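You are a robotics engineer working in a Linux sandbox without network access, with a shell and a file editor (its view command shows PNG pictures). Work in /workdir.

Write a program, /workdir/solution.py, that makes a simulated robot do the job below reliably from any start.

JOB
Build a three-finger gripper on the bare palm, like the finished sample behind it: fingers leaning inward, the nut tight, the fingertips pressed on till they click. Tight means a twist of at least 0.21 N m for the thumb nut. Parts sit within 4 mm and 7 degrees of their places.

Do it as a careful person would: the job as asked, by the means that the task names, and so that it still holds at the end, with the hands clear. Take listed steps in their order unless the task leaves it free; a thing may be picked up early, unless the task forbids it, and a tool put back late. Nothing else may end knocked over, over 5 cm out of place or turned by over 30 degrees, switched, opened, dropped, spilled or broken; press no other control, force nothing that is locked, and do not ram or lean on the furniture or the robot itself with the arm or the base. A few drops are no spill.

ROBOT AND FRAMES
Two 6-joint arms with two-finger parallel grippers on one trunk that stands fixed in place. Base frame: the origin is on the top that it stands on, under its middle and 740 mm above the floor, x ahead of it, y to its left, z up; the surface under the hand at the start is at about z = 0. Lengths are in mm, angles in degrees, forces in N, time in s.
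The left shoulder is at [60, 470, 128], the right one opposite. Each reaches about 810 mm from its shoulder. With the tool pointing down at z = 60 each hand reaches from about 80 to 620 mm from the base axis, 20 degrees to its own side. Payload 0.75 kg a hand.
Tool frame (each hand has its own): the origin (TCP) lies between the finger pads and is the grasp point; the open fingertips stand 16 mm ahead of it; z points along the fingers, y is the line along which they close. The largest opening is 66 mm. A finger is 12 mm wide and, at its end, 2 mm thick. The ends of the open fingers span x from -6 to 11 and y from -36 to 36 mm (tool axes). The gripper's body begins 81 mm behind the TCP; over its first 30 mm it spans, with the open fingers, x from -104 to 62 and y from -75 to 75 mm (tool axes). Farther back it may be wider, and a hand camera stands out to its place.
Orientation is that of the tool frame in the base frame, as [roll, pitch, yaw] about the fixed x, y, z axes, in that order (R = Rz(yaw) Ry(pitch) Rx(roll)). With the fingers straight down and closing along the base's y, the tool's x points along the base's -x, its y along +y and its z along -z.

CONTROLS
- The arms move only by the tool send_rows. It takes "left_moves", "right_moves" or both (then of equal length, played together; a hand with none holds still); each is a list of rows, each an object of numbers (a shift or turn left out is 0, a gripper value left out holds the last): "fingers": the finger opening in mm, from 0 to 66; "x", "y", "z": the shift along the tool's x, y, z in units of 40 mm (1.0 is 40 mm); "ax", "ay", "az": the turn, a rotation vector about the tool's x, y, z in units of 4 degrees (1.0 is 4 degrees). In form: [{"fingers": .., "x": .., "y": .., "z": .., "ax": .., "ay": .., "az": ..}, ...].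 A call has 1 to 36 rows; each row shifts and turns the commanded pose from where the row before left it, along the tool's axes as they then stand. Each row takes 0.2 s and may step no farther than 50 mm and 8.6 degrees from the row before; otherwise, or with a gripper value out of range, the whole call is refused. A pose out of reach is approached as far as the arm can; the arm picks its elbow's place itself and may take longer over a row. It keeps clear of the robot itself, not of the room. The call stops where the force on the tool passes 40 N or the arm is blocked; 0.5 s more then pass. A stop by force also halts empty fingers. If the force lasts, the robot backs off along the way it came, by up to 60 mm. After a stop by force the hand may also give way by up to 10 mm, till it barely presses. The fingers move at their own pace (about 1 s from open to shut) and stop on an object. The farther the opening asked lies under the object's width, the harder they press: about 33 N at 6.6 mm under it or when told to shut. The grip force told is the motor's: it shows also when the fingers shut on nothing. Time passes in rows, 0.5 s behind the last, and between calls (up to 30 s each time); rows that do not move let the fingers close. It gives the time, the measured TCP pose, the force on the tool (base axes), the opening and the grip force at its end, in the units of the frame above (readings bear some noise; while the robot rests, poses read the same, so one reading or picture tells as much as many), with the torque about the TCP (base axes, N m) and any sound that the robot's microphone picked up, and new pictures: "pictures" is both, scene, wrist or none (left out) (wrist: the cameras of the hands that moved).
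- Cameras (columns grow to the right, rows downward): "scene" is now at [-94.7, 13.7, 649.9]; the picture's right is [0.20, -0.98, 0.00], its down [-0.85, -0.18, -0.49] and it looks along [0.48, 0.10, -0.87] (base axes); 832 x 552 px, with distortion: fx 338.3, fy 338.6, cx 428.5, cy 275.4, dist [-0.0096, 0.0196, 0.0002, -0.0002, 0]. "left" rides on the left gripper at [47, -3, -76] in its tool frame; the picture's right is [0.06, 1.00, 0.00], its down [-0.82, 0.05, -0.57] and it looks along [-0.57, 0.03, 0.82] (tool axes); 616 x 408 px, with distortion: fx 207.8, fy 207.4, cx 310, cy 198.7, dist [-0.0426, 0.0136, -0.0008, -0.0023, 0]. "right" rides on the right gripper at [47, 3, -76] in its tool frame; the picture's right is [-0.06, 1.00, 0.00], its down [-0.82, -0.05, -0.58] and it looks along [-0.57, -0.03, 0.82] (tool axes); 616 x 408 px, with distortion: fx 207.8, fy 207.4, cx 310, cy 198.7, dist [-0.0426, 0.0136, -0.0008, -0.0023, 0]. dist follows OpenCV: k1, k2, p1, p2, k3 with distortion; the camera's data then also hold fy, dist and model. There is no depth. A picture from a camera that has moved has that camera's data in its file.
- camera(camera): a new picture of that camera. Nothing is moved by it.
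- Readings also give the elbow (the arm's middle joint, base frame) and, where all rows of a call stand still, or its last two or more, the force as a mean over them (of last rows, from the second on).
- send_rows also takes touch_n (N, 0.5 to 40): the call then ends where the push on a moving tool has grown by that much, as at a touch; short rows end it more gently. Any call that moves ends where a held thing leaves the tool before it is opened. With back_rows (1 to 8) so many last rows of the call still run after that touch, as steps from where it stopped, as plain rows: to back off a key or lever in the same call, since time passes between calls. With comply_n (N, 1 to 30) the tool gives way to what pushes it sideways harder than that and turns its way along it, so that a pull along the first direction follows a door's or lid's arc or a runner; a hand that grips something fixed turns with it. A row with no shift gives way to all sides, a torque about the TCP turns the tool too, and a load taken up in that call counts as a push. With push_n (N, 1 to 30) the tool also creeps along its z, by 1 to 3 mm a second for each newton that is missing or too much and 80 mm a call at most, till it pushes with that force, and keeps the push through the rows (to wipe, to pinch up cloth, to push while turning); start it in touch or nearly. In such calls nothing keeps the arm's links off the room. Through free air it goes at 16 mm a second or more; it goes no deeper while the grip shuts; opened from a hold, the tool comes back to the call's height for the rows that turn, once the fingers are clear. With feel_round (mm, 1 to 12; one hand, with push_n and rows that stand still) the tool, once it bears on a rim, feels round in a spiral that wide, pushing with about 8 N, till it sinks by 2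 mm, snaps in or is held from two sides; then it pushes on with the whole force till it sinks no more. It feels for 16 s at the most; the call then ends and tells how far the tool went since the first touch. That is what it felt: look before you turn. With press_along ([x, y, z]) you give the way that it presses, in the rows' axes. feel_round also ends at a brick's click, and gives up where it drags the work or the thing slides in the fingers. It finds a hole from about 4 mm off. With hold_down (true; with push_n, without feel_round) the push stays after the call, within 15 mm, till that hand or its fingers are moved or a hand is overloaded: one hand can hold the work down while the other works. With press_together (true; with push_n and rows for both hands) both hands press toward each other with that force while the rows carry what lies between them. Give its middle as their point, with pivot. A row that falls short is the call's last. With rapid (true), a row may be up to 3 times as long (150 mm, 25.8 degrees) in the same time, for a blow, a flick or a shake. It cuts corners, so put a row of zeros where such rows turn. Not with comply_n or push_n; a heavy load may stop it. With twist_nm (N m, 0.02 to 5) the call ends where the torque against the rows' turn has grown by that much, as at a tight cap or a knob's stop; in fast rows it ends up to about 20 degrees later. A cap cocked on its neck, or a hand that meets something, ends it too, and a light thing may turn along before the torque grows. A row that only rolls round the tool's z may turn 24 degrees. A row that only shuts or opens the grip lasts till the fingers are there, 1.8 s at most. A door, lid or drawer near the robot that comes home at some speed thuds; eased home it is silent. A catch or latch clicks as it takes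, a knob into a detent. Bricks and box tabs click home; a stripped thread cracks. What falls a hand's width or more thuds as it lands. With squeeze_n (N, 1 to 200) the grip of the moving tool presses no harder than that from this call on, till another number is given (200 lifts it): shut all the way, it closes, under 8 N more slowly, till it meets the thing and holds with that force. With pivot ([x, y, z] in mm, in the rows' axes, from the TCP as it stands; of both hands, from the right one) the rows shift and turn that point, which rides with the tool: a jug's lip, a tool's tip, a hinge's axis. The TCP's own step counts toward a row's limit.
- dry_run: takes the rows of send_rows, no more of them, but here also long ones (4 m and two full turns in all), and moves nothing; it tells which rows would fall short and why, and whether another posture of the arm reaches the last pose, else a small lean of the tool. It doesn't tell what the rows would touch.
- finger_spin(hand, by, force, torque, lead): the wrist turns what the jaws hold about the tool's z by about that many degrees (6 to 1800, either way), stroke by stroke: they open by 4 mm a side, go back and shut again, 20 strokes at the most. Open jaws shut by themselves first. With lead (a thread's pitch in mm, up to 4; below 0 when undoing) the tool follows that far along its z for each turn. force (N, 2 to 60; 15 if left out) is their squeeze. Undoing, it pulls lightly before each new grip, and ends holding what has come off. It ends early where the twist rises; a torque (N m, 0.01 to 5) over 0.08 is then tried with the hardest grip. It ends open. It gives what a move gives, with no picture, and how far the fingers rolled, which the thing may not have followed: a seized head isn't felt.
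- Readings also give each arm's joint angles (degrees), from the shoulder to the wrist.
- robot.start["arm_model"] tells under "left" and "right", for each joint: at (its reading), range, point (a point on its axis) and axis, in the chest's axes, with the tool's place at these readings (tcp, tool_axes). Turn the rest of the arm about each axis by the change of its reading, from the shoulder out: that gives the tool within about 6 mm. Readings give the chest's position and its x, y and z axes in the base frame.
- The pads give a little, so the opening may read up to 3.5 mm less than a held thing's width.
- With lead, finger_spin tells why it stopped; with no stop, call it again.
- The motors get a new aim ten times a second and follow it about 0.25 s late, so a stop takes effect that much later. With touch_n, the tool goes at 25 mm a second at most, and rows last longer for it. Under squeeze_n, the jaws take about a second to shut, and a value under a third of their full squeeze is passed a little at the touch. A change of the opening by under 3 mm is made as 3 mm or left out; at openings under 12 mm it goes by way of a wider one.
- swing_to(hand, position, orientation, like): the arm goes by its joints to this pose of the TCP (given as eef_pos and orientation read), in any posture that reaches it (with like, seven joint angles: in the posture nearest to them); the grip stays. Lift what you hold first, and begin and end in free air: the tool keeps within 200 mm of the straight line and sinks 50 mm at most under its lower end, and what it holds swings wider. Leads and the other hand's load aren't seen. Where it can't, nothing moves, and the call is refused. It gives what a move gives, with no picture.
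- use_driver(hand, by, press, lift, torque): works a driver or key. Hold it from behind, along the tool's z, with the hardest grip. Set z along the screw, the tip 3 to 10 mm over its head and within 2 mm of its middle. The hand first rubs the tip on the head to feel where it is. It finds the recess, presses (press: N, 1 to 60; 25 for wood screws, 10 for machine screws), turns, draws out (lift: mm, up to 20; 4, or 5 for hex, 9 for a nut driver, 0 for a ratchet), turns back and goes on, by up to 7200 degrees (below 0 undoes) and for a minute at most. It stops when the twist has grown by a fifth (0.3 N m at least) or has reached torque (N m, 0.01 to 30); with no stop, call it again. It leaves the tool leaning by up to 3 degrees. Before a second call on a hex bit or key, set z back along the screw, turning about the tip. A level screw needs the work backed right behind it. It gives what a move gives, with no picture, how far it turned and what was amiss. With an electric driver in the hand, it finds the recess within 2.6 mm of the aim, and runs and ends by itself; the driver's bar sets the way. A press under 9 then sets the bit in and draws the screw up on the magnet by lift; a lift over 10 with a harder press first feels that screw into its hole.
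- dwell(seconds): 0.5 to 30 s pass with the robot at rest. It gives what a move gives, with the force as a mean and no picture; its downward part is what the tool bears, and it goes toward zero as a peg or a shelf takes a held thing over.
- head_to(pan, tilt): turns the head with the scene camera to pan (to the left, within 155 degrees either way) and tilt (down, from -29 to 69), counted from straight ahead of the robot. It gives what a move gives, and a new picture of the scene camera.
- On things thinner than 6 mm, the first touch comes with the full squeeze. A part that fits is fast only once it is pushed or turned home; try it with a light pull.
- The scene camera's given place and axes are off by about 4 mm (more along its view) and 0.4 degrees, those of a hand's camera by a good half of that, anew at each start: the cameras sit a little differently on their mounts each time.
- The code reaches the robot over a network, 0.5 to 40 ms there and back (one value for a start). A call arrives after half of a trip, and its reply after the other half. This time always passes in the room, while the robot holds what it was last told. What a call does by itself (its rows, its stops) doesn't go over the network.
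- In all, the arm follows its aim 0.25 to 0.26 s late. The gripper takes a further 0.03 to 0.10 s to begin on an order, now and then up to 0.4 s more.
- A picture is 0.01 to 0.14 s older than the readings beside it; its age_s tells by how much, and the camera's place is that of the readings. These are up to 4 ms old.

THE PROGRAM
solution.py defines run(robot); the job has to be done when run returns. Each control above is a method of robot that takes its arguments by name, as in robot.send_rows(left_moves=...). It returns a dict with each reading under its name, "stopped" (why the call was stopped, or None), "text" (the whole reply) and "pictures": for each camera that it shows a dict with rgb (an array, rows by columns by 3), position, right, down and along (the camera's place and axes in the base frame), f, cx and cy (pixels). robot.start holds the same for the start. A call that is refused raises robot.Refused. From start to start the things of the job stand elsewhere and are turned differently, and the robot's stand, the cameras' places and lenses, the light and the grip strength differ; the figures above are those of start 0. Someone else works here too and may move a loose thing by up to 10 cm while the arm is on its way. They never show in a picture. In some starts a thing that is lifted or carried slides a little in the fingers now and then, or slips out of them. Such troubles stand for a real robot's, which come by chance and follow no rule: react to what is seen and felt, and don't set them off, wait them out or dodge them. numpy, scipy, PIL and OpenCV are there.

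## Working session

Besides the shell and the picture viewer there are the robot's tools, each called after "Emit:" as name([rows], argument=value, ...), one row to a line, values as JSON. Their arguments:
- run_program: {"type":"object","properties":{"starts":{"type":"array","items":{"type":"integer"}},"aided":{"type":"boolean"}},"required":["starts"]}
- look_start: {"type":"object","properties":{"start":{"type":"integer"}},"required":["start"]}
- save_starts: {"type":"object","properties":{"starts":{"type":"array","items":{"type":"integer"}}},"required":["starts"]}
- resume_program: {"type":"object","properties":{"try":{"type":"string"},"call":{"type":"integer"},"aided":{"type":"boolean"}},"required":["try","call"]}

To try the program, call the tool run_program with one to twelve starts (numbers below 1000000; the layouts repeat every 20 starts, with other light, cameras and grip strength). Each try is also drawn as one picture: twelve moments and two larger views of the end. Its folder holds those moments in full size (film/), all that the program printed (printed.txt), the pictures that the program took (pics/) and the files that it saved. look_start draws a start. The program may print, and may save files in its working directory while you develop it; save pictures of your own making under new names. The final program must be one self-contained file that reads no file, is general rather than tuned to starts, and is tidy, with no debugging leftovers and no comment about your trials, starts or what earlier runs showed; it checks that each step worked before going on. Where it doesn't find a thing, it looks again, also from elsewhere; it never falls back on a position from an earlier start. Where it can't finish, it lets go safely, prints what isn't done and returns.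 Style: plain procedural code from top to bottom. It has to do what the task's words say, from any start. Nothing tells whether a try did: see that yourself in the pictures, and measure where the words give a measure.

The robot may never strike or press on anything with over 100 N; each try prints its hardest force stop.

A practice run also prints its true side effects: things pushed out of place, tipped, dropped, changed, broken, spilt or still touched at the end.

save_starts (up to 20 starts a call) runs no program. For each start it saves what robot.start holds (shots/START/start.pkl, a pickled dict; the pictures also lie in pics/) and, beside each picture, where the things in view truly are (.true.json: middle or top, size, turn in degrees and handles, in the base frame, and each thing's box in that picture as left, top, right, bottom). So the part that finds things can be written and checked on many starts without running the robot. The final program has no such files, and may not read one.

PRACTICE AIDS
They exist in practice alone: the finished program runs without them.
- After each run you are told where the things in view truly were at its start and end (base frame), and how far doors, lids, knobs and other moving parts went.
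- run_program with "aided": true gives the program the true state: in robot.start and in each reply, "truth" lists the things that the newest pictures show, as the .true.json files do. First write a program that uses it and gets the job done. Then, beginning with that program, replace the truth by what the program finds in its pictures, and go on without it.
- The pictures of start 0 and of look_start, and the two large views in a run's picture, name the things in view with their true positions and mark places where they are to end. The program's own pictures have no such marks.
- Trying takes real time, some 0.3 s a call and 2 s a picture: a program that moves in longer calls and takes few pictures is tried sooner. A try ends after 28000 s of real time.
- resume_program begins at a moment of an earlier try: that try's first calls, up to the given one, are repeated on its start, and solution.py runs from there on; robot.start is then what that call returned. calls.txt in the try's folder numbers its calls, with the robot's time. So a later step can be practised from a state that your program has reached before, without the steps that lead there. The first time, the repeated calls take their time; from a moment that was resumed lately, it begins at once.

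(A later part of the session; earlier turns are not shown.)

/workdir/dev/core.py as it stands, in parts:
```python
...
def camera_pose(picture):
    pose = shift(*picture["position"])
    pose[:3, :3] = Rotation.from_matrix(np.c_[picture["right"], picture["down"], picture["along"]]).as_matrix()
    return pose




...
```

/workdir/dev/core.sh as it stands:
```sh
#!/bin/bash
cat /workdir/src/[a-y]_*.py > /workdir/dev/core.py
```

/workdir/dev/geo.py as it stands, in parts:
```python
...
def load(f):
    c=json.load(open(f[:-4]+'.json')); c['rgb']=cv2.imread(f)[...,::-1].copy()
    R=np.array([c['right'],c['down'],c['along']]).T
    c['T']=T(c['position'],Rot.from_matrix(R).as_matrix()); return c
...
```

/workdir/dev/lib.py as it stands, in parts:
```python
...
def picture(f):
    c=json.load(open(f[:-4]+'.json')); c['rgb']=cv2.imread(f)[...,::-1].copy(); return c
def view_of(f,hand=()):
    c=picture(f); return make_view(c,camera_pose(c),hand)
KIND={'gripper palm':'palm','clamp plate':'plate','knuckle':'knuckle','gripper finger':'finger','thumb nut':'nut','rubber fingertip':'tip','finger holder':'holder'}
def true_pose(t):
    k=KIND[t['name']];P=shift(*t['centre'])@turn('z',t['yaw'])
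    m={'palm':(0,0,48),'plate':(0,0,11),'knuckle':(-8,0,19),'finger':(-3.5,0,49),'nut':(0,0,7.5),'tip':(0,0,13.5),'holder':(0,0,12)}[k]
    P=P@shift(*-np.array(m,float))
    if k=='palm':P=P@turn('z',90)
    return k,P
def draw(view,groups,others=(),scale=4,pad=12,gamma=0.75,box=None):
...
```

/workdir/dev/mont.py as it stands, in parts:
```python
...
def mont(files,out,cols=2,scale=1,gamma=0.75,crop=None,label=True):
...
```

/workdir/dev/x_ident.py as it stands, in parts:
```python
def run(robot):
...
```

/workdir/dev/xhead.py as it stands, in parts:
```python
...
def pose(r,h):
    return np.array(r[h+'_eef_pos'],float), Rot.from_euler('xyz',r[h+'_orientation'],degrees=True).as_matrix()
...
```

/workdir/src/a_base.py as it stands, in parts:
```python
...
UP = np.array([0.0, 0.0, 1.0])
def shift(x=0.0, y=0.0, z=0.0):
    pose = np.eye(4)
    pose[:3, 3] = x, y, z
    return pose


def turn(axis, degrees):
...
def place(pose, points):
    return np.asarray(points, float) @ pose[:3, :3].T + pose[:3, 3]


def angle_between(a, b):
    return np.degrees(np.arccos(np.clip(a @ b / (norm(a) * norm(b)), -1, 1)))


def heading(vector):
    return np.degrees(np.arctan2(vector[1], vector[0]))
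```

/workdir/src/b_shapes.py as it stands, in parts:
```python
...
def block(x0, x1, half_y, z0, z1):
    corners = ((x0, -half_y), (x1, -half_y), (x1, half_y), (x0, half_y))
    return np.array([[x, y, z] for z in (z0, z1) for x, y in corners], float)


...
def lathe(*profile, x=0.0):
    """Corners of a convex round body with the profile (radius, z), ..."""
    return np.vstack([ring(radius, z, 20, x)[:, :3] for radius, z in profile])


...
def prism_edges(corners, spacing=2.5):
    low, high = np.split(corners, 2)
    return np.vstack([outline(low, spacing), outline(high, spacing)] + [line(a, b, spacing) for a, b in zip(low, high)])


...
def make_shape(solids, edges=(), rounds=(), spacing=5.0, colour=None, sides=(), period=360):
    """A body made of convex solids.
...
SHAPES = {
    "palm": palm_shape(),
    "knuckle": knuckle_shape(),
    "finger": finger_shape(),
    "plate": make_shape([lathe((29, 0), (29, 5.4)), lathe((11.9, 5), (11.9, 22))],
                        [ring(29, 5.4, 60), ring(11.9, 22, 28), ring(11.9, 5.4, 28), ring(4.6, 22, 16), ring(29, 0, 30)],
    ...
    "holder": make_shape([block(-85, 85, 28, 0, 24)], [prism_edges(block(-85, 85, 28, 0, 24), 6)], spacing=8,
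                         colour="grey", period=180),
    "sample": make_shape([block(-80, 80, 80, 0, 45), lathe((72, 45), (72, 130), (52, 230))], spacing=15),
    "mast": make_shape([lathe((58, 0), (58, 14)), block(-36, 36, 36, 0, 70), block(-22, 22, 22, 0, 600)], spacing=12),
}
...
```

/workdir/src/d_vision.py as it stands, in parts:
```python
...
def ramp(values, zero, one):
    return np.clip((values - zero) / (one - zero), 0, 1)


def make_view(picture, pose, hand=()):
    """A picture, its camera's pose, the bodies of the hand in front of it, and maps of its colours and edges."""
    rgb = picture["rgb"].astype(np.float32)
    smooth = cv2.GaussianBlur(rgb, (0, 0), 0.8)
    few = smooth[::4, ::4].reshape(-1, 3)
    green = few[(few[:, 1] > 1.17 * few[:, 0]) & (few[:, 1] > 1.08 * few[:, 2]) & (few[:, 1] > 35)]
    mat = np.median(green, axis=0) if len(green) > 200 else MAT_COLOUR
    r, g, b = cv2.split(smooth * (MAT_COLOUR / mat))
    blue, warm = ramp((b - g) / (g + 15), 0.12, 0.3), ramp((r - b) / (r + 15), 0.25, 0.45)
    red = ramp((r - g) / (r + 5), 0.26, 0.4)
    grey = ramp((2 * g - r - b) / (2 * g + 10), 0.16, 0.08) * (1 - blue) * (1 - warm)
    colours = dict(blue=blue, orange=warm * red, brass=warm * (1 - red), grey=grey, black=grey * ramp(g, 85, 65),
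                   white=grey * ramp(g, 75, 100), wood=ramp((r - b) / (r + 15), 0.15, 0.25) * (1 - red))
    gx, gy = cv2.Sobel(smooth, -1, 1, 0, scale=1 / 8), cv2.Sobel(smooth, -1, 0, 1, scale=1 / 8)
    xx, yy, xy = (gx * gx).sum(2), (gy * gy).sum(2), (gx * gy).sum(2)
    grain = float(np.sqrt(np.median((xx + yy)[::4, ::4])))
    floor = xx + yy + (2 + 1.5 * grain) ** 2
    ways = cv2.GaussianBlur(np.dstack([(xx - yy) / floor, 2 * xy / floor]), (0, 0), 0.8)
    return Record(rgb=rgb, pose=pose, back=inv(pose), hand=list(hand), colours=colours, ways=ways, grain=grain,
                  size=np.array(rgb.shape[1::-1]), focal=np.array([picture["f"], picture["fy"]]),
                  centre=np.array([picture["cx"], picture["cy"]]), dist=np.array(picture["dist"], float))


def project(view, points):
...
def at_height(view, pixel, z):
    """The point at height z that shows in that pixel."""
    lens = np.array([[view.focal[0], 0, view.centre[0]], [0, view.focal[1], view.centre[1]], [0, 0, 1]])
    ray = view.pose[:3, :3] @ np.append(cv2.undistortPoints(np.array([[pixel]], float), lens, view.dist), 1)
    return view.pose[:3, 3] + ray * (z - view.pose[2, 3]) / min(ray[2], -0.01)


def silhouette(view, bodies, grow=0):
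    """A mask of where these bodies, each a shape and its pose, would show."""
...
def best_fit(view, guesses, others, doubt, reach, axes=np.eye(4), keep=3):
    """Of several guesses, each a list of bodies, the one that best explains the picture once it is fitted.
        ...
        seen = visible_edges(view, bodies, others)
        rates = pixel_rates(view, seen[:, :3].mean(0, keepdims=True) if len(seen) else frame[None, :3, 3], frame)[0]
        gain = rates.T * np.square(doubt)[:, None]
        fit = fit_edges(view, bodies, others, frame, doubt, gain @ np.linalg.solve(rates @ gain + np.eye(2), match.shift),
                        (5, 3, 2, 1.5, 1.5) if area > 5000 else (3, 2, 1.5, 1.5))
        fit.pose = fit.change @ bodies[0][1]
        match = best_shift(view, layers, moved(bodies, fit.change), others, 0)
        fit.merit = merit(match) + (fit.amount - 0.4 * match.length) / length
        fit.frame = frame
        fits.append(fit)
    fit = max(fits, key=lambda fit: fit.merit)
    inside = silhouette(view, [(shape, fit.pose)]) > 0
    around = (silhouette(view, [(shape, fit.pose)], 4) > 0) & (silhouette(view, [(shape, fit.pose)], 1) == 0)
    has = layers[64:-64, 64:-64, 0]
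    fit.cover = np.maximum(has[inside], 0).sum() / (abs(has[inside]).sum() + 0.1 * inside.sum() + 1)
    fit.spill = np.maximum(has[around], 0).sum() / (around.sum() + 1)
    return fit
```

View /tmp/a.png

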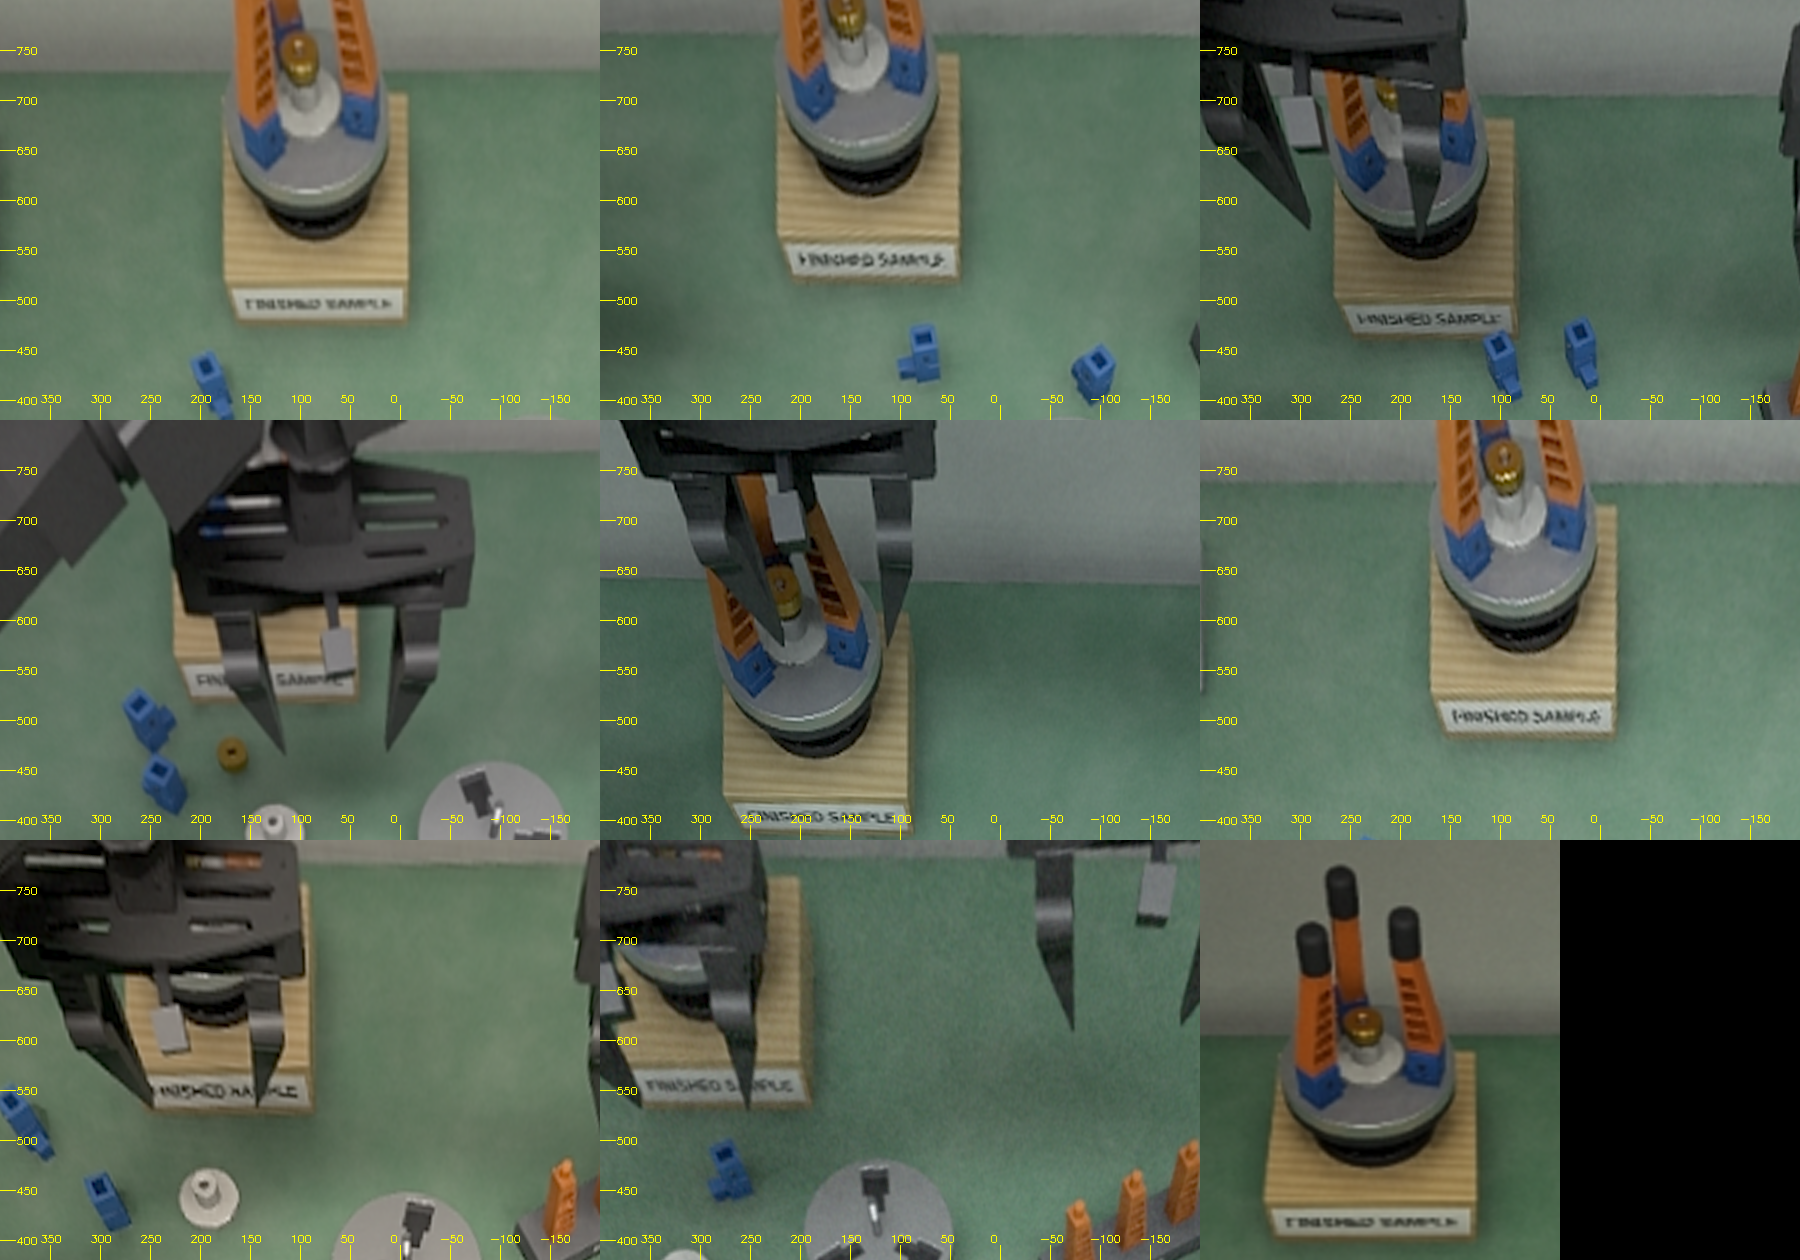

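```bash
cd /workdir; python3 - <<'E'
p='/workdir/src/b_shapes.py';s=open(p).read()
s=s.replace('''    "sample": make_shape([block(-80, 80, 80, 0, 45), lathe((72, 45), (72, 130), (52, 230))], spacing=15),
''','''    "stand": make_shape([block(-88, 88, 88, 0, 40)], [prism_edges(block(-88, 88, 88, 0, 40), 8)], spacing=12,
                        colour="wood", period=0),
    "sample": make_shape([lathe((54, 40), (54, 78)), lathe((71, 78), (71, 100), (52, 228))], spacing=10),
    "base": make_shape([lathe((118, 0), (118, 20)), lathe((72, 0), (72, 160)), block(-290, 0, 62, 0, 70)], spacing=20),
''')
s=s.replace('''lathe((58, 0), (58, 14)), block(-36, 36, 36, 0, 70), block(-22, 22, 22, 0, 600)]''','''lathe((56, 0), (56, 14)), block(-36, 36, 36, 0, 70), block(-20, 20, 20, 0, 600)]''')
open(p,'w').write(s)
E
cat > src/e_search.py <<'E'


# ---------------------------------------------------------------- finding things

WANTED = {"stand": 1, "palm": 1, "plate": 1, "knuckle": 3, "nut": 1, "holder": 1, "finger": 3, "tip": 3}
SLOTS = [shift(x, 0, 6) @ turn("z", way) for x in (-55, 0, 55) for way in (0, 180)]


def make_thing(kind, pose):
    return Record(kind=kind, shape=SHAPES[kind], pose=pose, on=None)


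def bodies_of(things):
    return [(thing.shape, thing.pose) for thing in things]


def middle_of(thing):
    return place(thing.pose, thing.shape.middle)


def poses_behind(view, pixel, kind, things):
    """The ways in which a thing of that kind could rest so that its middle shows in the pixel."""
    shape, poses = SHAPES[kind], []
    for number, rest in enumerate(shape.rests):
        spot = at_height(view, pixel, place(rest, shape.middle)[2])
        upright = abs(rest[2, 2]) > 0.99
        yaws = np.arange(0, shape.period or 1, 10 if shape.radius > 60 else 20) if upright else np.arange(0, 360, 20)
        if kind != "finger" or number > 0:
            poses += [shift(*spot[:2]) @ turn("z", yaw) @ rest for yaw in yaws]
    for holder in (thing for thing in things if kind == "finger" and thing.kind == "holder"):
        poses += [holder.pose @ slot for slot in SLOTS
                  if norm(project(view, place(holder.pose @ slot, shape.middle)) - pixel) < span(view, holder.pose, 40)]
    return poses


def span(view, pose, length):
    """How many pixels a length takes up at the place of that pose."""
    return length * view.focal[0] / max(40, place(view.back, pose[:3, 3])[2])


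def search(view, kind, things, count):
    """Up to that many things of a kind that show in the picture, besides the things already known."""
    shape, found = SHAPES[kind], []
    area = [[x, y, 0] for x in np.linspace(-190, 720 if kind == "stand" else 600, 9) for y in np.linspace(-560, 560, 9)]
    table = np.zeros(view.size[::-1], np.uint8)
    cv2.fillConvexPoly(table, cv2.convexHull(project(view, area).astype(np.int32)), 1)
    unexplained = view.colours[shape.colour] * table * (1 - silhouette(view, bodies_of(things) + view.hand, 1))
    size = span(view, shift(*at_height(view, view.centre, 0)), min(np.ptp(shape.corners, axis=0)[:2]))
    blurred = cv2.GaussianBlur(unexplained, (0, 0), size / 3.5)
    blobs = blurred - (kind != "stand") * 0.8 * cv2.blur(unexplained, (int(2.4 * size),) * 2)
    for _ in range(count + 5):
        _, strength, _, pixel = cv2.minMaxLoc(blobs)
        if strength < 0.15:
            break
        known = things + found
        guesses = [[(shape, pose)] for pose in poses_behind(view, np.array(pixel, float), kind, known)]
        fit = best_fit(view, guesses, bodies_of(known), (15, 15, 0.5, 0.3, 0.3, 12), min(40, int(0.4 * size) + 4), keep=5)
        cv2.circle(blobs, pixel, int(0.7 * size), 0, -1)
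        if fit.cover > 0.4 and fit.spill < 0.35 and fit.share > 0.3:
            found.append(make_thing(kind, fit.pose))
            found[-1].fit = fit
            blobs[silhouette(view, bodies_of(found[-1:]), 3) > 0] = 0
    return sorted(found, key=lambda thing: -(thing.fit.cover - thing.fit.spill + thing.fit.share))[:count]
E
dev/core.sh; cd dev; cat > t_scene.py <<'E'
from lib import *
def fixed(): return [make_thing('mast',np.eye(4))]+[make_thing('base',shift(60,y,0)) for y in (470,-470)]
def test(f,tr,verbose=False):
    v=view_of(f);things=fixed();t0=time.time();out=[]
    truth=[true_pose(t)+(t['tilt'],) for t in tr if t['name'] in KIND]
    for k,n in WANTED.items():
        new=search(v,k,things,n);things+=new
        if k=='stand' and new: things.append(make_thing('sample',new[0].pose))
        s=''
        for t in new:
            c=[(norm((p[:3,3]-t.pose[:3,3])[:2]),p) for kk,p,_ in truth if kk==k]
            e=''
            if c:
                d,p=min(c,key=lambda x:x[0]);per=t.shape.period
                y=(heading(t.pose[:2,0])-heading(p[:2,0])+per/2)%per-per/2 if per else 0
                bad=d>12 or abs(y)>12 or t.pose[2,2]<.99
                e='%s%.0f/%.0f/%.0f'%('!!' if bad else '',d,y,angle_between(t.pose[:3,2],UP))
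            if verbose or '!!' in e: s+=' %s(c%.2f s%.2f e%.2f)'%(e,t.fit.cover,t.fit.spill,t.fit.share)
            stats.setdefault(k,[]).append((t.fit.cover,t.fit.spill,t.fit.share))
        if len(new)<n: s+=' MISSING %d'%(n-len(new))
        if s: out.append(k+s)
    print(f,'%.1fs'%(time.time()-t0),' | '.join(out),flush=True)
    return v,things
stats={}
if __name__=='__main__':
    for s in map(int,sys.argv[1:]):
        v,things=test(f'../shots/{s}/pics/000_scene.png',json.load(open(f'../shots/{s}/pics/000_scene.true.json'))['things'])
    for k,x in stats.items(): print(k,np.min(x,0),np.median(x,0),np.max(x,0))
    cv2.imwrite('/tmp/a.png',draw(v,[bodies_of([t]) for t in things if len(t.shape.edges)],scale=3))
E
export OMP_NUM_THREADS=1 OPENBLAS_NUM_THREADS=1; python3 t_scene.py $(seq 0 19)
```

```text
../shots/0/pics/000_scene.png 6.8s palm MISSING 1 | knuckle MISSING 1 | holder !!14/0/0(c0.51 s0.00 e0.89) | finger !!15/3/0(c0.70 s0.00 e0.84) !!16/-4/0(c0.74 s0.00 e0.79) MISSING 1 | tip !!310/0/90(c0.83 s0.16 e0.63)
../shots/1/pics/000_scene.png 7.6s knuckle MISSING 1 | nut MISSING 1
../shots/2/pics/000_scene.png 4.9s stand MISSING 1 | palm !!408/-3/0(c0.69 s0.29 e0.46) | plate !!644/0/136(c0.74 s0.10 e0.60) | knuckle MISSING 1 | holder MISSING 1 | finger MISSING 3
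../shots/3/pics/000_scene.png 10.7s palm MISSING 1 | knuckle !!15/1/0(c0.73 s0.00 e0.93) MISSING 2 | holder !!567/-14/0(c0.81 s0.11 e0.86) | finger !!15/-107/105(c0.66 s0.06 e0.50) !!68/56/84(c0.57 s0.16 e0.63) !!11/-35/90(c0.49 s0.00 e0.50)
../shots/4/pics/000_scene.png 8.5s stand MISSING 1 | palm MISSING 1 | plate !!176/0/136(c0.86 s0.08 e0.52) | tip !!107/0/90(c0.84 s0.07 e0.68)
../shots/5/pics/000_scene.png 8.8s palm MISSING 1 | knuckle MISSING 1
../shots/6/pics/000_scene.png 7.2s palm !!587/40/0(c0.57 s0.04 e0.39) | knuckle MISSING 1 | holder !!12/0/0(c0.59 s0.11 e0.79) | finger !!65/3/90(c0.71 s0.01 e0.71)
../shots/7/pics/000_scene.png 9.2s plate !!8/0/136(c0.57 s0.00 e0.79)
../shots/8/pics/000_scene.png 7.5s palm MISSING 1 | knuckle MISSING 1 | holder !!246/66/0(c0.71 s0.11 e0.41) | finger !!78/2/90(c0.62 s0.00 e0.61) MISSING 2 | tip !!71/0/90(c0.68 s0.08 e0.62)
../shots/9/pics/000_scene.png 7.6s plate !!564/0/136(c0.70 s0.34 e0.51) | knuckle MISSING 1 | nut MISSING 1 | holder !!816/-12/0(c0.51 s0.00 e1.00) | finger !!6/-138/105(c0.63 s0.12 e0.73) !!11/-125/105(c0.57 s0.08 e0.71) !!15/-123/105(c0.63 s0.05 e0.53) | tip !!126/0/90(c0.70 s0.04 e0.62)
../shots/10/pics/000_scene.png 6.1s palm MISSING 1 | knuckle MISSING 1 | holder !!14/0/0(c0.53 s0.00 e0.72) | tip MISSING 1
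../shots/11/pics/000_scene.png 6.0s knuckle MISSING 2 | nut MISSING 1
../shots/12/pics/000_scene.png 6.9s stand MISSING 1 | plate MISSING 1 | knuckle MISSING 2 | tip !!847/0/90(c0.51 s0.07 e0.54) MISSING 2
../shots/13/pics/000_scene.png 7.3s palm MISSING 1 | nut !!5/0/180(c0.78 s0.00 e0.84) | holder !!801/-17/0(c0.68 s0.04 e0.72) | finger !!8/-121/105(c0.62 s0.05 e0.44) !!21/-150/105(c0.63 s0.14 e0.50) !!10/-126/105(c0.66 s0.04 e0.32) | tip !!155/0/90(c0.77 s0.08 e0.84)
../shots/14/pics/000_scene.png 8.4s palm MISSING 1 | finger MISSING 1 | tip !!490/0/90(c0.84 s0.14 e0.56)
../shots/15/pics/000_scene.png 10.5s palm MISSING 1 | holder !!715/-38/0(c0.83 s0.31 e0.60) | finger !!18/-154/105(c0.72 s0.23 e0.71) !!27/-148/105(c0.59 s0.15 e0.73) !!52/28/84(c0.58 s0.22 e0.73) | tip !!157/0/90(c0.88 s0.17 e0.50)
../shots/16/pics/000_scene.png 7.2s palm MISSING 1 | plate !!724/0/136(c0.71 s0.08 e0.73)
../shots/17/pics/000_scene.png 7.1s plate !!246/0/136(c0.71 s0.08 e0.67) | knuckle MISSING 2 | nut !!263/0/90(c0.72 s0.15 e0.84) | holder !!795/2/0(c0.79 s0.05 e0.63) | finger !!88/78/84(c0.63 s0.03 e0.70) !!2/-102/105(c0.70 s0.02 e0.54) !!3/-106/105(c0.74 s0.02 e0.46) | tip !!97/0/90(c0.85 s0.04 e0.66)
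../shots/18/pics/000_scene.png 7.1s stand MISSING 1 | holder !!542/-2/0(c0.86 s0.25 e0.75) | finger MISSING 3 | tip !!348/0/90(c0.83 s0.18 e0.90) !!479/0/90(c0.90 s0.21 e0.82) !!337/0/90(c0.82 s0.07 e0.34)
../shots/19/pics/000_scene.png 7.2s nut !!10/0/180(c0.73 s0.00 e0.80) | holder !!515/-28/0(c0.82 s0.12 e0.64) | finger MISSING 3 | tip !!290/0/90(c0.66 s0.07 e0.31) MISSING 1
stand [0.41 0.   0.44] [0.82 0.1  0.65] [0.89 0.31 0.91]
plate [0.57 0.   0.51] [0.85 0.   0.77] [0.88 0.34 0.89]
knuckle [0.68 0.   0.86] [0.74 0.   0.95] [0.8  0.07 1.  ]
nut [0.7 0.  0.8] [0.74 0.   0.9 ] [0.82 0.15 1.  ]
holder [0.49 0.   0.41] [0.59 0.   0.79] [0.86 0.31 1.  ]
finger [0.49 0.   0.32] [0.71 0.   0.77] [0.8  0.23 0.93]
tip [0.42 0.   0.31] [0.47 0.   0.95] [0.9  0.21 0.97]
palm [0.57 0.   0.39] [0.83 0.   0.9 ] [0.85 0.29 0.97]
```

```bash
cd /workdir/dev; python3 - <<'E'
from lib import *
ims=[]
for f in ['../runs/007_start12/pics/003_scene.png']+[f'../shots/{s}/pics/000_scene.png' for s in (0,5,17)]:
    v=view_of(f);c=v.colours;print(v.grain)
    ims+=[v.rgb[...,::-1].astype(np.uint8),(255*np.dstack([c['blue'],c['brass'],c['orange']+c['brass']]).clip(0,1)).astype(np.uint8),(255*np.dstack([c['black'],c['white'],c['grey']])).astype(np.uint8)]
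mont.mont([i[100:420,150:750] for i in ims],'/tmp/a.png',3,1,1)
E
```

```text
1.0238447189331055
0.8208560943603516
0.9002489447593689
1.4781012535095215
```

View /tmp/a.png

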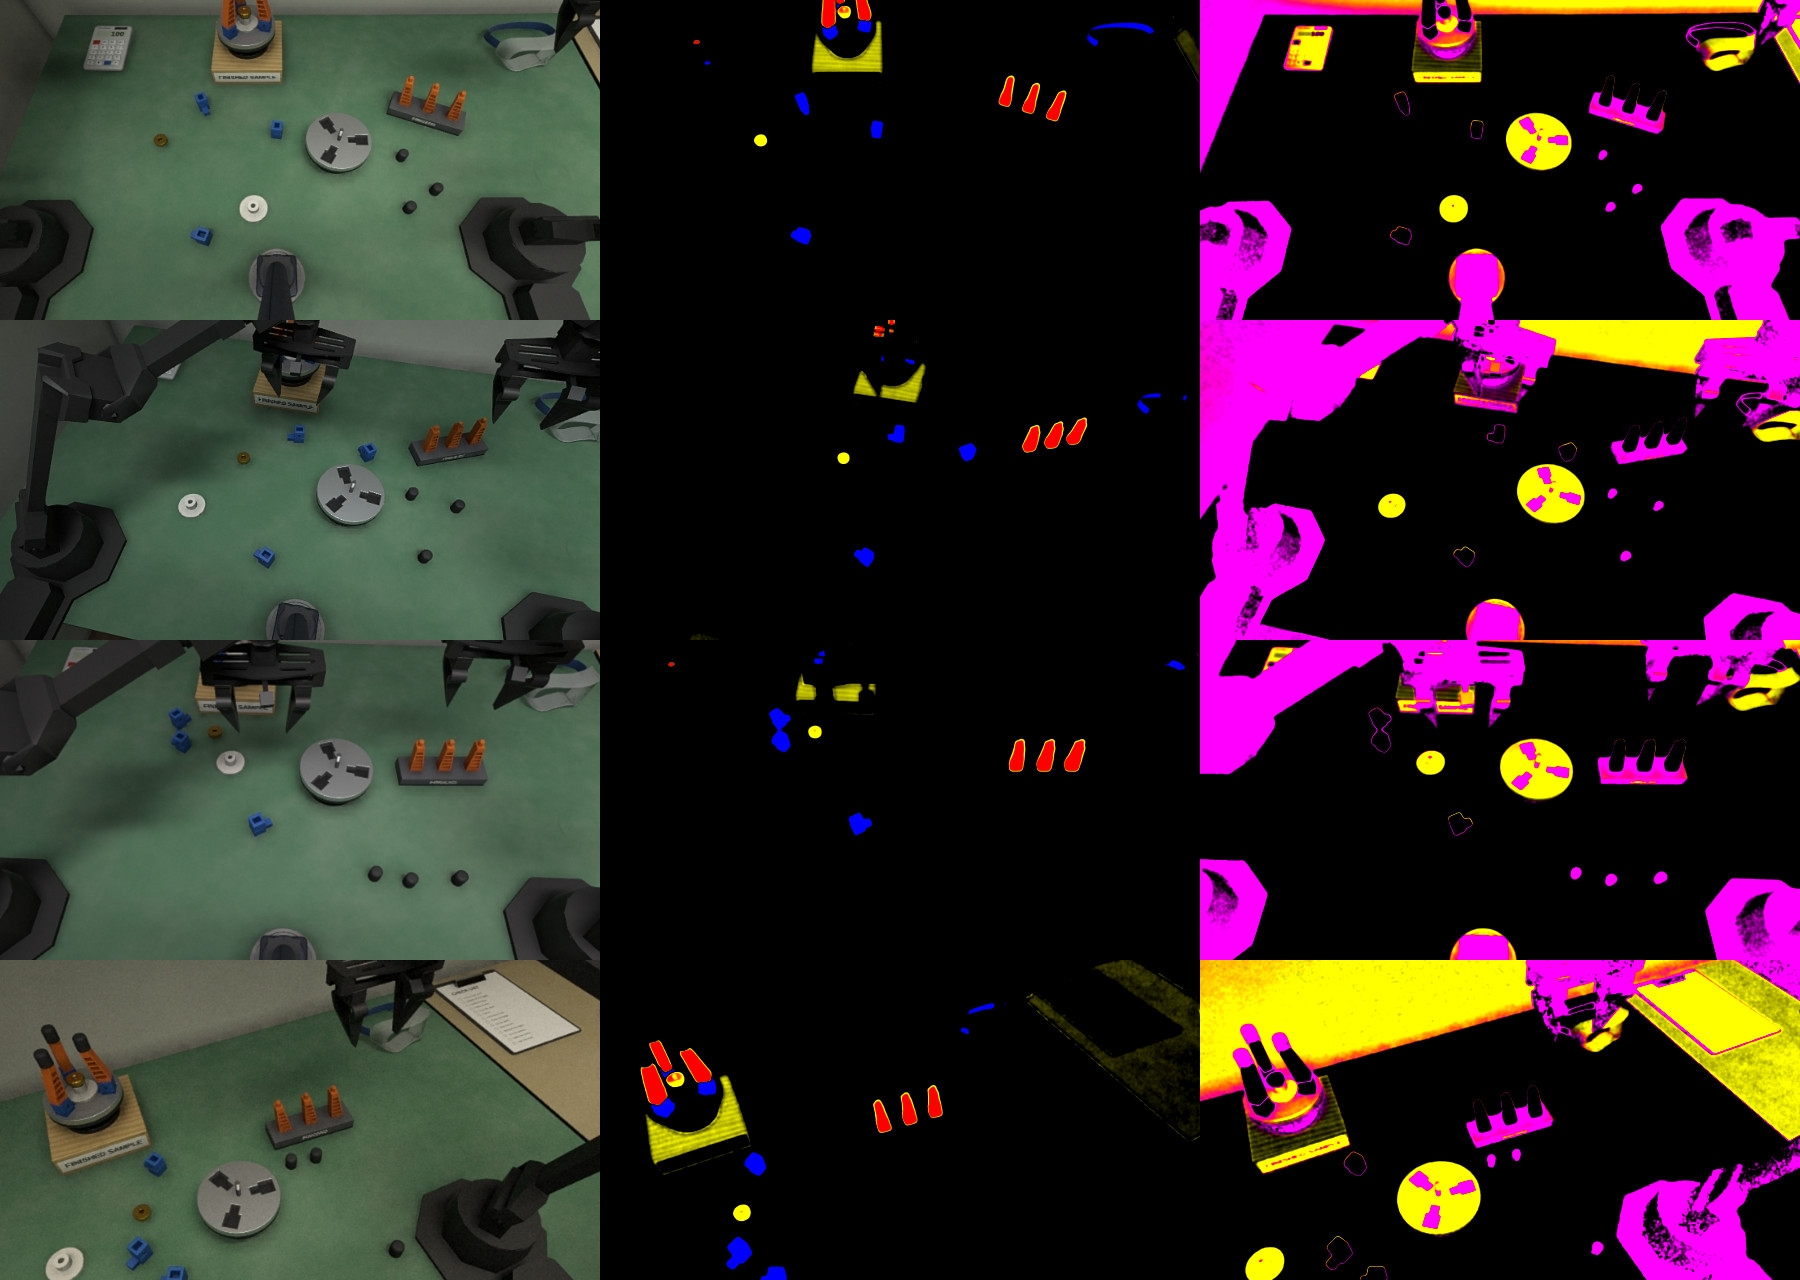

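```bash
cd /workdir/dev; export OMP_NUM_THREADS=1 OPENBLAS_NUM_THREADS=1; python3 - <<'E'
from lib import *
import core,t_scene
m=np.zeros((12,12),np.uint8);cv2.fillConvexPoly(m,np.round(np.array([[3,3],[8.5,3],[8.5,8.3],[3,8.3]])*16).astype(np.int32),255,cv2.LINE_AA,4);print(m[1:11,1:11])
m=np.zeros((12,12),np.uint8);cv2.fillConvexPoly(m,np.round(np.array([[3,3],[8.4,3],[8.4,8.3],[3,8.3]])*16).astype(np.int32),1,cv2.LINE_8,4);print(m.sum())
old=core.best_fit
def bf(view,guesses,*a,**k):
    t=time.time();f=old(view,guesses,*a,**k);print(len(guesses),guesses[0][0][1][:3,3],f.pose[:3,3],f.pose[2,2].round(2),'c%.2f s%.2f e%.2f m%.2f  %.2fs'%(f.cover,f.spill,f.share,f.merit,time.time()-t));return f
core.best_fit=bf
v=view_of('../shots/0/pics/000_scene.png')
for k in ('palm','knuckle'): print(k);search(v,k,t_scene.fixed(),WANTED[k])
import cProfile
core.best_fit=old
cProfile.run("search(v,'knuckle',t_scene.fixed(),3)",'/tmp/prof')
import pstats;pstats.Stats('/tmp/prof').sort_stats('cumtime').print_stats(12)
E
```

```text
[[  0   0   0   0   0   0   0   0   0   0]
 [  0   0  25  51  53  53  53  40  14   0]
 [  0  25 255 255 255 255 255 255 152   2]
 [  0  51 255 255 255 255 255 255 183   6]
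 [  0  53 255 255 255 255 255 255 181   6]
 [  0  53 255 255 255 255 255 255 181   6]
 [  0  53 255 255 255 255 255 255 183   6]
 [  0  35 255 255 255 255 255 255 168   4]
 [  0   8 111 138 135 135 135 129  72   0]
 [  0   0   0   0   0   0   0   0   0   0]]
36
palm
12 [-141.56  308.65    0.  ] [-144.3   268.7    -0.03] 1.0 c0.89 s0.72 e0.09 m0.46  0.29s
12 [-123.35 -328.72    0.  ] [-142.37 -294.6    -0.02] 1.0 c0.88 s0.58 e0.17 m0.43  0.21s
12 [-135.91  239.47    0.  ] [-144.29  268.67    0.02] 1.0 c0.89 s0.72 e0.09 m0.46  0.29s
12 [-137.97  169.84    0.  ] [-144.01  158.68   -0.01] 1.0 c0.89 s0.74 e0.06 m0.39  0.27s
12 [-111.19   -4.53    0.  ] [-139.66   12.68   -0.02] 1.0 c0.90 s0.85 e0.13 m0.63  0.25s
12 [-135.6  -271.57    0.  ] [-140.34 -238.82   -0.02] 1.0 c0.87 s0.60 e0.15 m0.59  0.21s
knuckle
108 [125.11  84.62   0.  ] [115.14  82.07  -0.03] 1.0 c0.71 s0.00 e0.92 m1.25  0.41s
108 [434.46  74.67   0.  ] [430.31  73.21  -0.01] 1.0 c0.73 s0.00 e0.97 m1.30  0.42s
Thu Dec 24 07:04:20 2026    /tmp/prof

         278429 function calls in 0.996 seconds

   Ordered by: cumulative time
   List reduced from 184 to 12 due to restriction <12>

   ncalls  tottime  percall  cumtime  percall filename:lineno(function)
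        1    0.000    0.000    0.996    0.996 {built-in method builtins.exec}
        1    0.000    0.000    0.996    0.996 <string>:1(<module>)
        1    0.003    0.003    0.996    0.996 /workdir/dev/core.py:602(search)
        2    0.004    0.002    0.976    0.488 /workdir/dev/core.py:528(best_fit)
      226    0.018    0.000    0.792    0.004 /workdir/dev/core.py:507(best_shift)
      276    0.023    0.000    0.445    0.002 /workdir/dev/core.py:413(visible_edges)
     1242    0.124    0.000    0.371    0.000 /workdir/dev/core.py:399(hidden)
      226    0.196    0.001    0.196    0.001 {matchTemplate}
       10    0.006    0.001    0.135    0.013 /workdir/dev/core.py:469(fit_edges)
     1508    0.072    0.000    0.100    0.000 /workdir/dev/core.py:369(project)
      241    0.022    0.000    0.097    0.000 /workdir/dev/core.py:386(silhouette)
```

```bash
cd /workdir; python3 - <<'E'
p='/workdir/src/e_search.py';s=open(p).read()
i=s.index('def search(')
s=s[:i]+'''def seeds(view, kind, things):
    """Pixels in the middle of unexplained blobs on the mat that are about as thick as that kind, best first."""
    shape = SHAPES[kind]
    mat = cv2.morphologyEx((view.colours["green"] > 0.5).astype(np.uint8), cv2.MORPH_OPEN, np.ones((9, 9), np.uint8))
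    if not mat.any():
        return []
    table = cv2.fillConvexPoly(np.zeros_like(mat), cv2.convexHull(cv2.findNonZero(mat)), 1)
    blobs = (view.colours[shape.colour] > 0.5) * table * (1 - silhouette(view, bodies_of(things) + view.hand, 1))
    blobs = cv2.morphologyEx(blobs, cv2.MORPH_CLOSE, np.ones((3, 3), np.uint8))
    depth = cv2.GaussianBlur(cv2.distanceTransform(blobs, cv2.DIST_L2, 5), (0, 0), 1)
    _, labels, stats, _ = cv2.connectedComponentsWithStats(blobs)
    ranked = []
    for row, column in np.argwhere((depth > 1.2) & (depth == cv2.dilate(depth, np.ones((7, 7), np.uint8)))):
        pixel = np.array([column, row], float)
        spot = at_height(view, pixel, shape.middle[2])
        thickness = depth[row, column] / span(view, shift(*spot), GIRTH[kind])
        if 0.3 < thickness < 1.8 and norm(spot[:2]) < 800:
            expected = silhouette(view, [(shape, shift(*spot[:2]))]).sum() + 1
            ranked.append((abs(np.log(thickness)) + abs(np.log(stats[labels[row, column], 4] / expected)), pixel))
    return [pixel for oddness, pixel in sorted(ranked, key=lambda pair: pair[0]) if oddness < 4]


def search(view, kind, things, count):
    """Up to that many things of a kind that show in the picture, besides the things already known."""
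    shape, found, tried = SHAPES[kind], [], np.zeros(view.size[::-1], np.uint8)
    for pixel in seeds(view, kind, things)[:4 * count + 6]:
        if tried[int(pixel[1]), int(pixel[0])] or sum(thing.fit.belief > 1.3 for thing in found) >= count:
            continue
        known, poses = things + found, poses_behind(view, pixel, kind, things)
        reach = min(50, 4 + int(span(view, poses[0], shape.radius / 2)))
        fit = best_fit(view, [[(shape, pose)] for pose in poses], bodies_of(known), (15, 15, 0.5, 0.3, 0.3, 12), reach, keep=5)
        if fit.cover > 0.35 and fit.spill < 0.4 and fit.belief > 0.85:
            found.append(make_thing(kind, fit.pose))
            found[-1].fit = fit
            tried |= silhouette(view, bodies_of(found[-1:]), 1)
    return sorted(found, key=lambda thing: -thing.fit.belief)[:count]
'''
s=s.replace('SLOTS =','GIRTH = {"stand": 35, "palm": 62, "plate": 26, "knuckle": 13, "nut": 13, "holder": 24, "finger": 10, "tip": 9}\nSLOTS =')
open(p,'w').write(s)
p='/workdir/src/d_vision.py';s=open(p).read()
s=s.replace('''    grey = ramp((2 * g - r - b) / (2 * g + 10), 0.16, 0.08) * (1 - blue) * (1 - warm)
''','''    green = ramp((2 * g - r - b) / (2 * g + 10), 0.09, 0.18) * (1 - blue) * (1 - warm)
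    grey = 1 - np.minimum(1, green + blue + warm)
''').replace('''    green = few[(few''','''    few = few[(few''').replace('np.median(green, axis=0) if len(green)','np.median(few, axis=0) if len(few)')
s=s.replace('''    colours = dict(blue=blue, orange=warm * red, brass=warm * (1 - red), grey=grey, black=grey * ramp(g, 85, 65),
                   white=grey * ramp(g, 75, 100), wood=ramp((r - b) / (r + 15), 0.15, 0.25) * (1 - red))
''','''    colours = dict(green=green, blue=blue, orange=warm * red, brass=warm * (1 - red), grey=grey,
                   black=grey * ramp(g, 90, 70), white=grey * ramp(g, 75, 100), laden=grey * ramp(g, 130, 100) + warm * red,
                   wood=ramp((r - b) / (r + 15), 0.15, 0.25) * (1 - red))
''')
s=s.replace('''        fit.frame = frame
''','''        fit.merit += 0.12 * (fit.pose[2, 2] > 0.9)
        fit.frame = frame
''')
s=s.replace('''    return fit
''','''    fit.belief = fit.cover - fit.spill + fit.share
    return fit
''')
open(p,'w').write(s)
p='/workdir/src/b_shapes.py';s=open(p).read()
s=s.replace('colour="grey", period=180','colour="laden", period=180')
open(p,'w').write(s)
E
dev/core.sh; cd dev; export OMP_NUM_THREADS=1 OPENBLAS_NUM_THREADS=1; sed -i 's/bad=d>12/bad=d>20/' t_scene.py; python3 t_scene.py $(seq 0 19)
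```

```text
../shots/0/pics/000_scene.png 4.8s stand MISSING 1 | palm MISSING 1 | knuckle MISSING 1 | finger MISSING 1
../shots/1/pics/000_scene.png 4.3s stand MISSING 1 | knuckle MISSING 2 | nut MISSING 1
../shots/2/pics/000_scene.png 7.2s stand MISSING 1 | palm !!398/-17/0(c0.70 s0.26 e0.44) | plate !!645/0/136(c0.80 s0.14 e0.62) | knuckle MISSING 1 | holder MISSING 1 | finger MISSING 3
../shots/3/pics/000_scene.png 7.5s stand MISSING 1 | palm !!603/50/0(c0.56 s0.05 e0.37) | knuckle !!225/176/90(c0.59 s0.00 e0.51) MISSING 1
../shots/4/pics/000_scene.png 8.3s plate !!772/0/136(c0.87 s0.22 e0.52)
../shots/5/pics/000_scene.png 7.8s stand MISSING 1 | palm MISSING 1 | knuckle MISSING 1
../shots/6/pics/000_scene.png 8.4s palm !!587/40/0(c0.58 s0.05 e0.39) | knuckle MISSING 1 | finger !!54/0/90(c0.76 s0.00 e0.97)
../shots/7/pics/000_scene.png 6.8s stand MISSING 1 | plate !!271/0/136(c0.68 s0.13 e0.89)
../shots/8/pics/000_scene.png 7.3s palm !!548/8/0(c0.59 s0.05 e0.45) | knuckle MISSING 1 | holder !!456/31/0(c0.45 s0.04 e0.45) | finger MISSING 3 | tip !!272/0/90(c0.83 s0.02 e0.64)
../shots/9/pics/000_scene.png 5.3s stand MISSING 1 | plate MISSING 1 | knuckle MISSING 1 | nut MISSING 1
../shots/10/pics/000_scene.png 5.6s stand MISSING 1 | palm MISSING 1 | knuckle MISSING 1 | tip !!397/0/0(c0.72 s0.00 e0.78)
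../shots/11/pics/000_scene.png 3.9s stand MISSING 1 | knuckle MISSING 2 | nut MISSING 1
../shots/12/pics/000_scene.png 4.4s stand MISSING 1 | plate !!582/0/0(c0.56 s0.02 e0.56) | knuckle MISSING 2
../shots/13/pics/000_scene.png 6.4s stand MISSING 1
../shots/14/pics/000_scene.png 10.1s palm MISSING 1 | finger !!674/105/84(c0.80 s0.15 e0.70) | tip !!182/0/90(c0.59 s0.00 e0.94)
../shots/15/pics/000_scene.png 8.4s stand MISSING 1 | palm !!610/44/0(c0.59 s0.03 e0.41) | finger !!24/-159/0(c0.71 s0.26 e0.81) !!505/-114/84(c0.54 s0.00 e0.58) !!575/-39/90(c0.82 s0.35 e0.59) | tip !!606/0/90(c0.84 s0.10 e0.62)
../shots/16/pics/000_scene.png 5.2s stand MISSING 1 | palm MISSING 1 | plate !!724/0/136(c0.75 s0.13 e0.73)
../shots/17/pics/000_scene.png 5.0s stand MISSING 1 | plate !!246/0/136(c0.73 s0.08 e0.67) | knuckle !!262/128/90(c0.59 s0.00 e0.65) MISSING 1 | nut !!314/0/90(c0.71 s0.06 e0.72)
../shots/18/pics/000_scene.png 6.2s stand MISSING 1 | holder MISSING 1 | finger !!560/-160/90(c0.47 s0.07 e0.47) MISSING 2 | tip !!348/0/90(c0.85 s0.08 e0.92) !!324/0/90(c0.86 s0.29 e0.52) !!442/0/90(c0.81 s0.34 e0.56)
../shots/19/pics/000_scene.png 6.3s stand MISSING 1 | holder !!843/-51/0(c0.50 s0.22 e0.70) | finger MISSING 3 | tip !!447/0/90(c0.55 s0.09 e0.70) !!623/0/0(c0.79 s0.30 e0.40)
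plate [0.56 0.   0.52] [0.86 0.   0.77] [0.89 0.22 0.89]
knuckle [0.59 0.   0.51] [0.74 0.   0.94] [0.8  0.07 1.  ]
nut [0.7  0.   0.72] [0.74 0.   0.9 ] [0.82 0.06 1.  ]
holder [0.45 0.04 0.45] [0.79 0.12 0.86] [0.82 0.22 0.99]
finger [0.47 0.   0.47] [0.73 0.   0.81] [0.82 0.35 0.97]
tip [0.42 0.   0.4 ] [0.5  0.   0.95] [0.86 0.34 0.97]
palm [0.56 0.   0.37] [0.8 0.  0.8] [0.86 0.26 0.97]
stand [0.36 0.06 0.53] [0.46 0.08 0.58] [0.88 0.4  0.85]
```

```bash
cd /workdir/dev; python3 - <<'E'
from lib import *
for s in range(0,20,2):
    c=picture(f'../shots/{s}/pics/000_scene.png');print(s,np.array(c['position']),np.array(c['along']))
best=[]
for f in glob.glob('../runs/00[3-7]*/pics/*_[lr]*.png'):
    c=json.load(open(f[:-4]+'.json'));P=place(inv(camera_pose(c)),[[0,0,0],[-40,0,200]])
    if (P[:,2]>50).all() and (abs(P[:,0]/P[:,2])<1.2).all() and (abs(P[:,1]/P[:,2])<.9).all(): best.append((abs(P[1,0]/P[1,2]),f,np.array(c['position'])))
best.sort(key=lambda x:x[0]);print(best[:9])
ims=[]
for _,f,_ in best[:6]:
    v=view_of(f);im=(255*(v.rgb[...,::-1]/255)**.55).astype(np.uint8)
    for x,col in ((0,(0,0,255)),(-100,(0,255,255))):
      for u in project(v,[[x,0,z] for z in range(0,700,100)]): cv2.circle(im,tuple(u.astype(int)),2,col,-1)
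    ims.append(im)
mont.mont(ims,'/tmp/a.png',3,1,1)
E
```

```text
0 [-94.7  13.7 649.9] [ 0.48  0.1  -0.87]
2 [-83.7   3.1 661.1] [ 0.62  0.03 -0.78]
4 [-92.8   0.2 649.6] [ 0.49  0.   -0.87]
6 [-103.3   11.3  642.1] [ 0.37  0.07 -0.92]
8 [-92.9   6.9 650.6] [ 0.5   0.05 -0.86]
10 [-97.5  -0.7 646. ] [ 0.44 -0.01 -0.9 ]
12 [-104.4  -15.4  642. ] [ 0.37 -0.1  -0.93]
14 [-100.2   10.7  644.4] [ 0.41  0.07 -0.91]
16 [-85.4  -6.2 659.1] [ 0.6  -0.05 -0.8 ]
18 [-92.1  25.9 656.4] [ 0.53  0.2  -0.82]
[(np.float64(0.0733544381820988), '../runs/006_start3/pics/039_right.png', array([352.5, -62. , 183. ])), (np.float64(0.11493026468418062), '../runs/006_start4/pics/113_left.png', array([237.7, 118.9, 238.6])), (np.float64(0.18903473609568283), '../runs/006_start14/pics/039_right.png', array([360.8, -14. , 182.4])), (np.float64(0.28153298711547825), '../runs/006_start4/pics/039_right.png', array([239.1, -59. , 182.8])), (np.float64(0.3117454585653473), '../runs/006_start4/pics/103_left.png', array([287. , 163.6, 223.4])), (np.float64(0.37039474190701505), '../runs/006_start4/pics/098_left.png', array([275.5,  71.3, 294.9])), (np.float64(0.46093388638609173), '../runs/006_start4/pics/034_right.png', array([ 184.5, -115.8,  256.8])), (np.float64(0.5441449539361493), '../runs/006_start4/pics/032_right.png', array([208.3, -68.3, 255.3])), (np.float64(0.6658736644861749), '../runs/006_start4/pics/115_left.png', array([255.3, 137.9, 274.9]))]
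```

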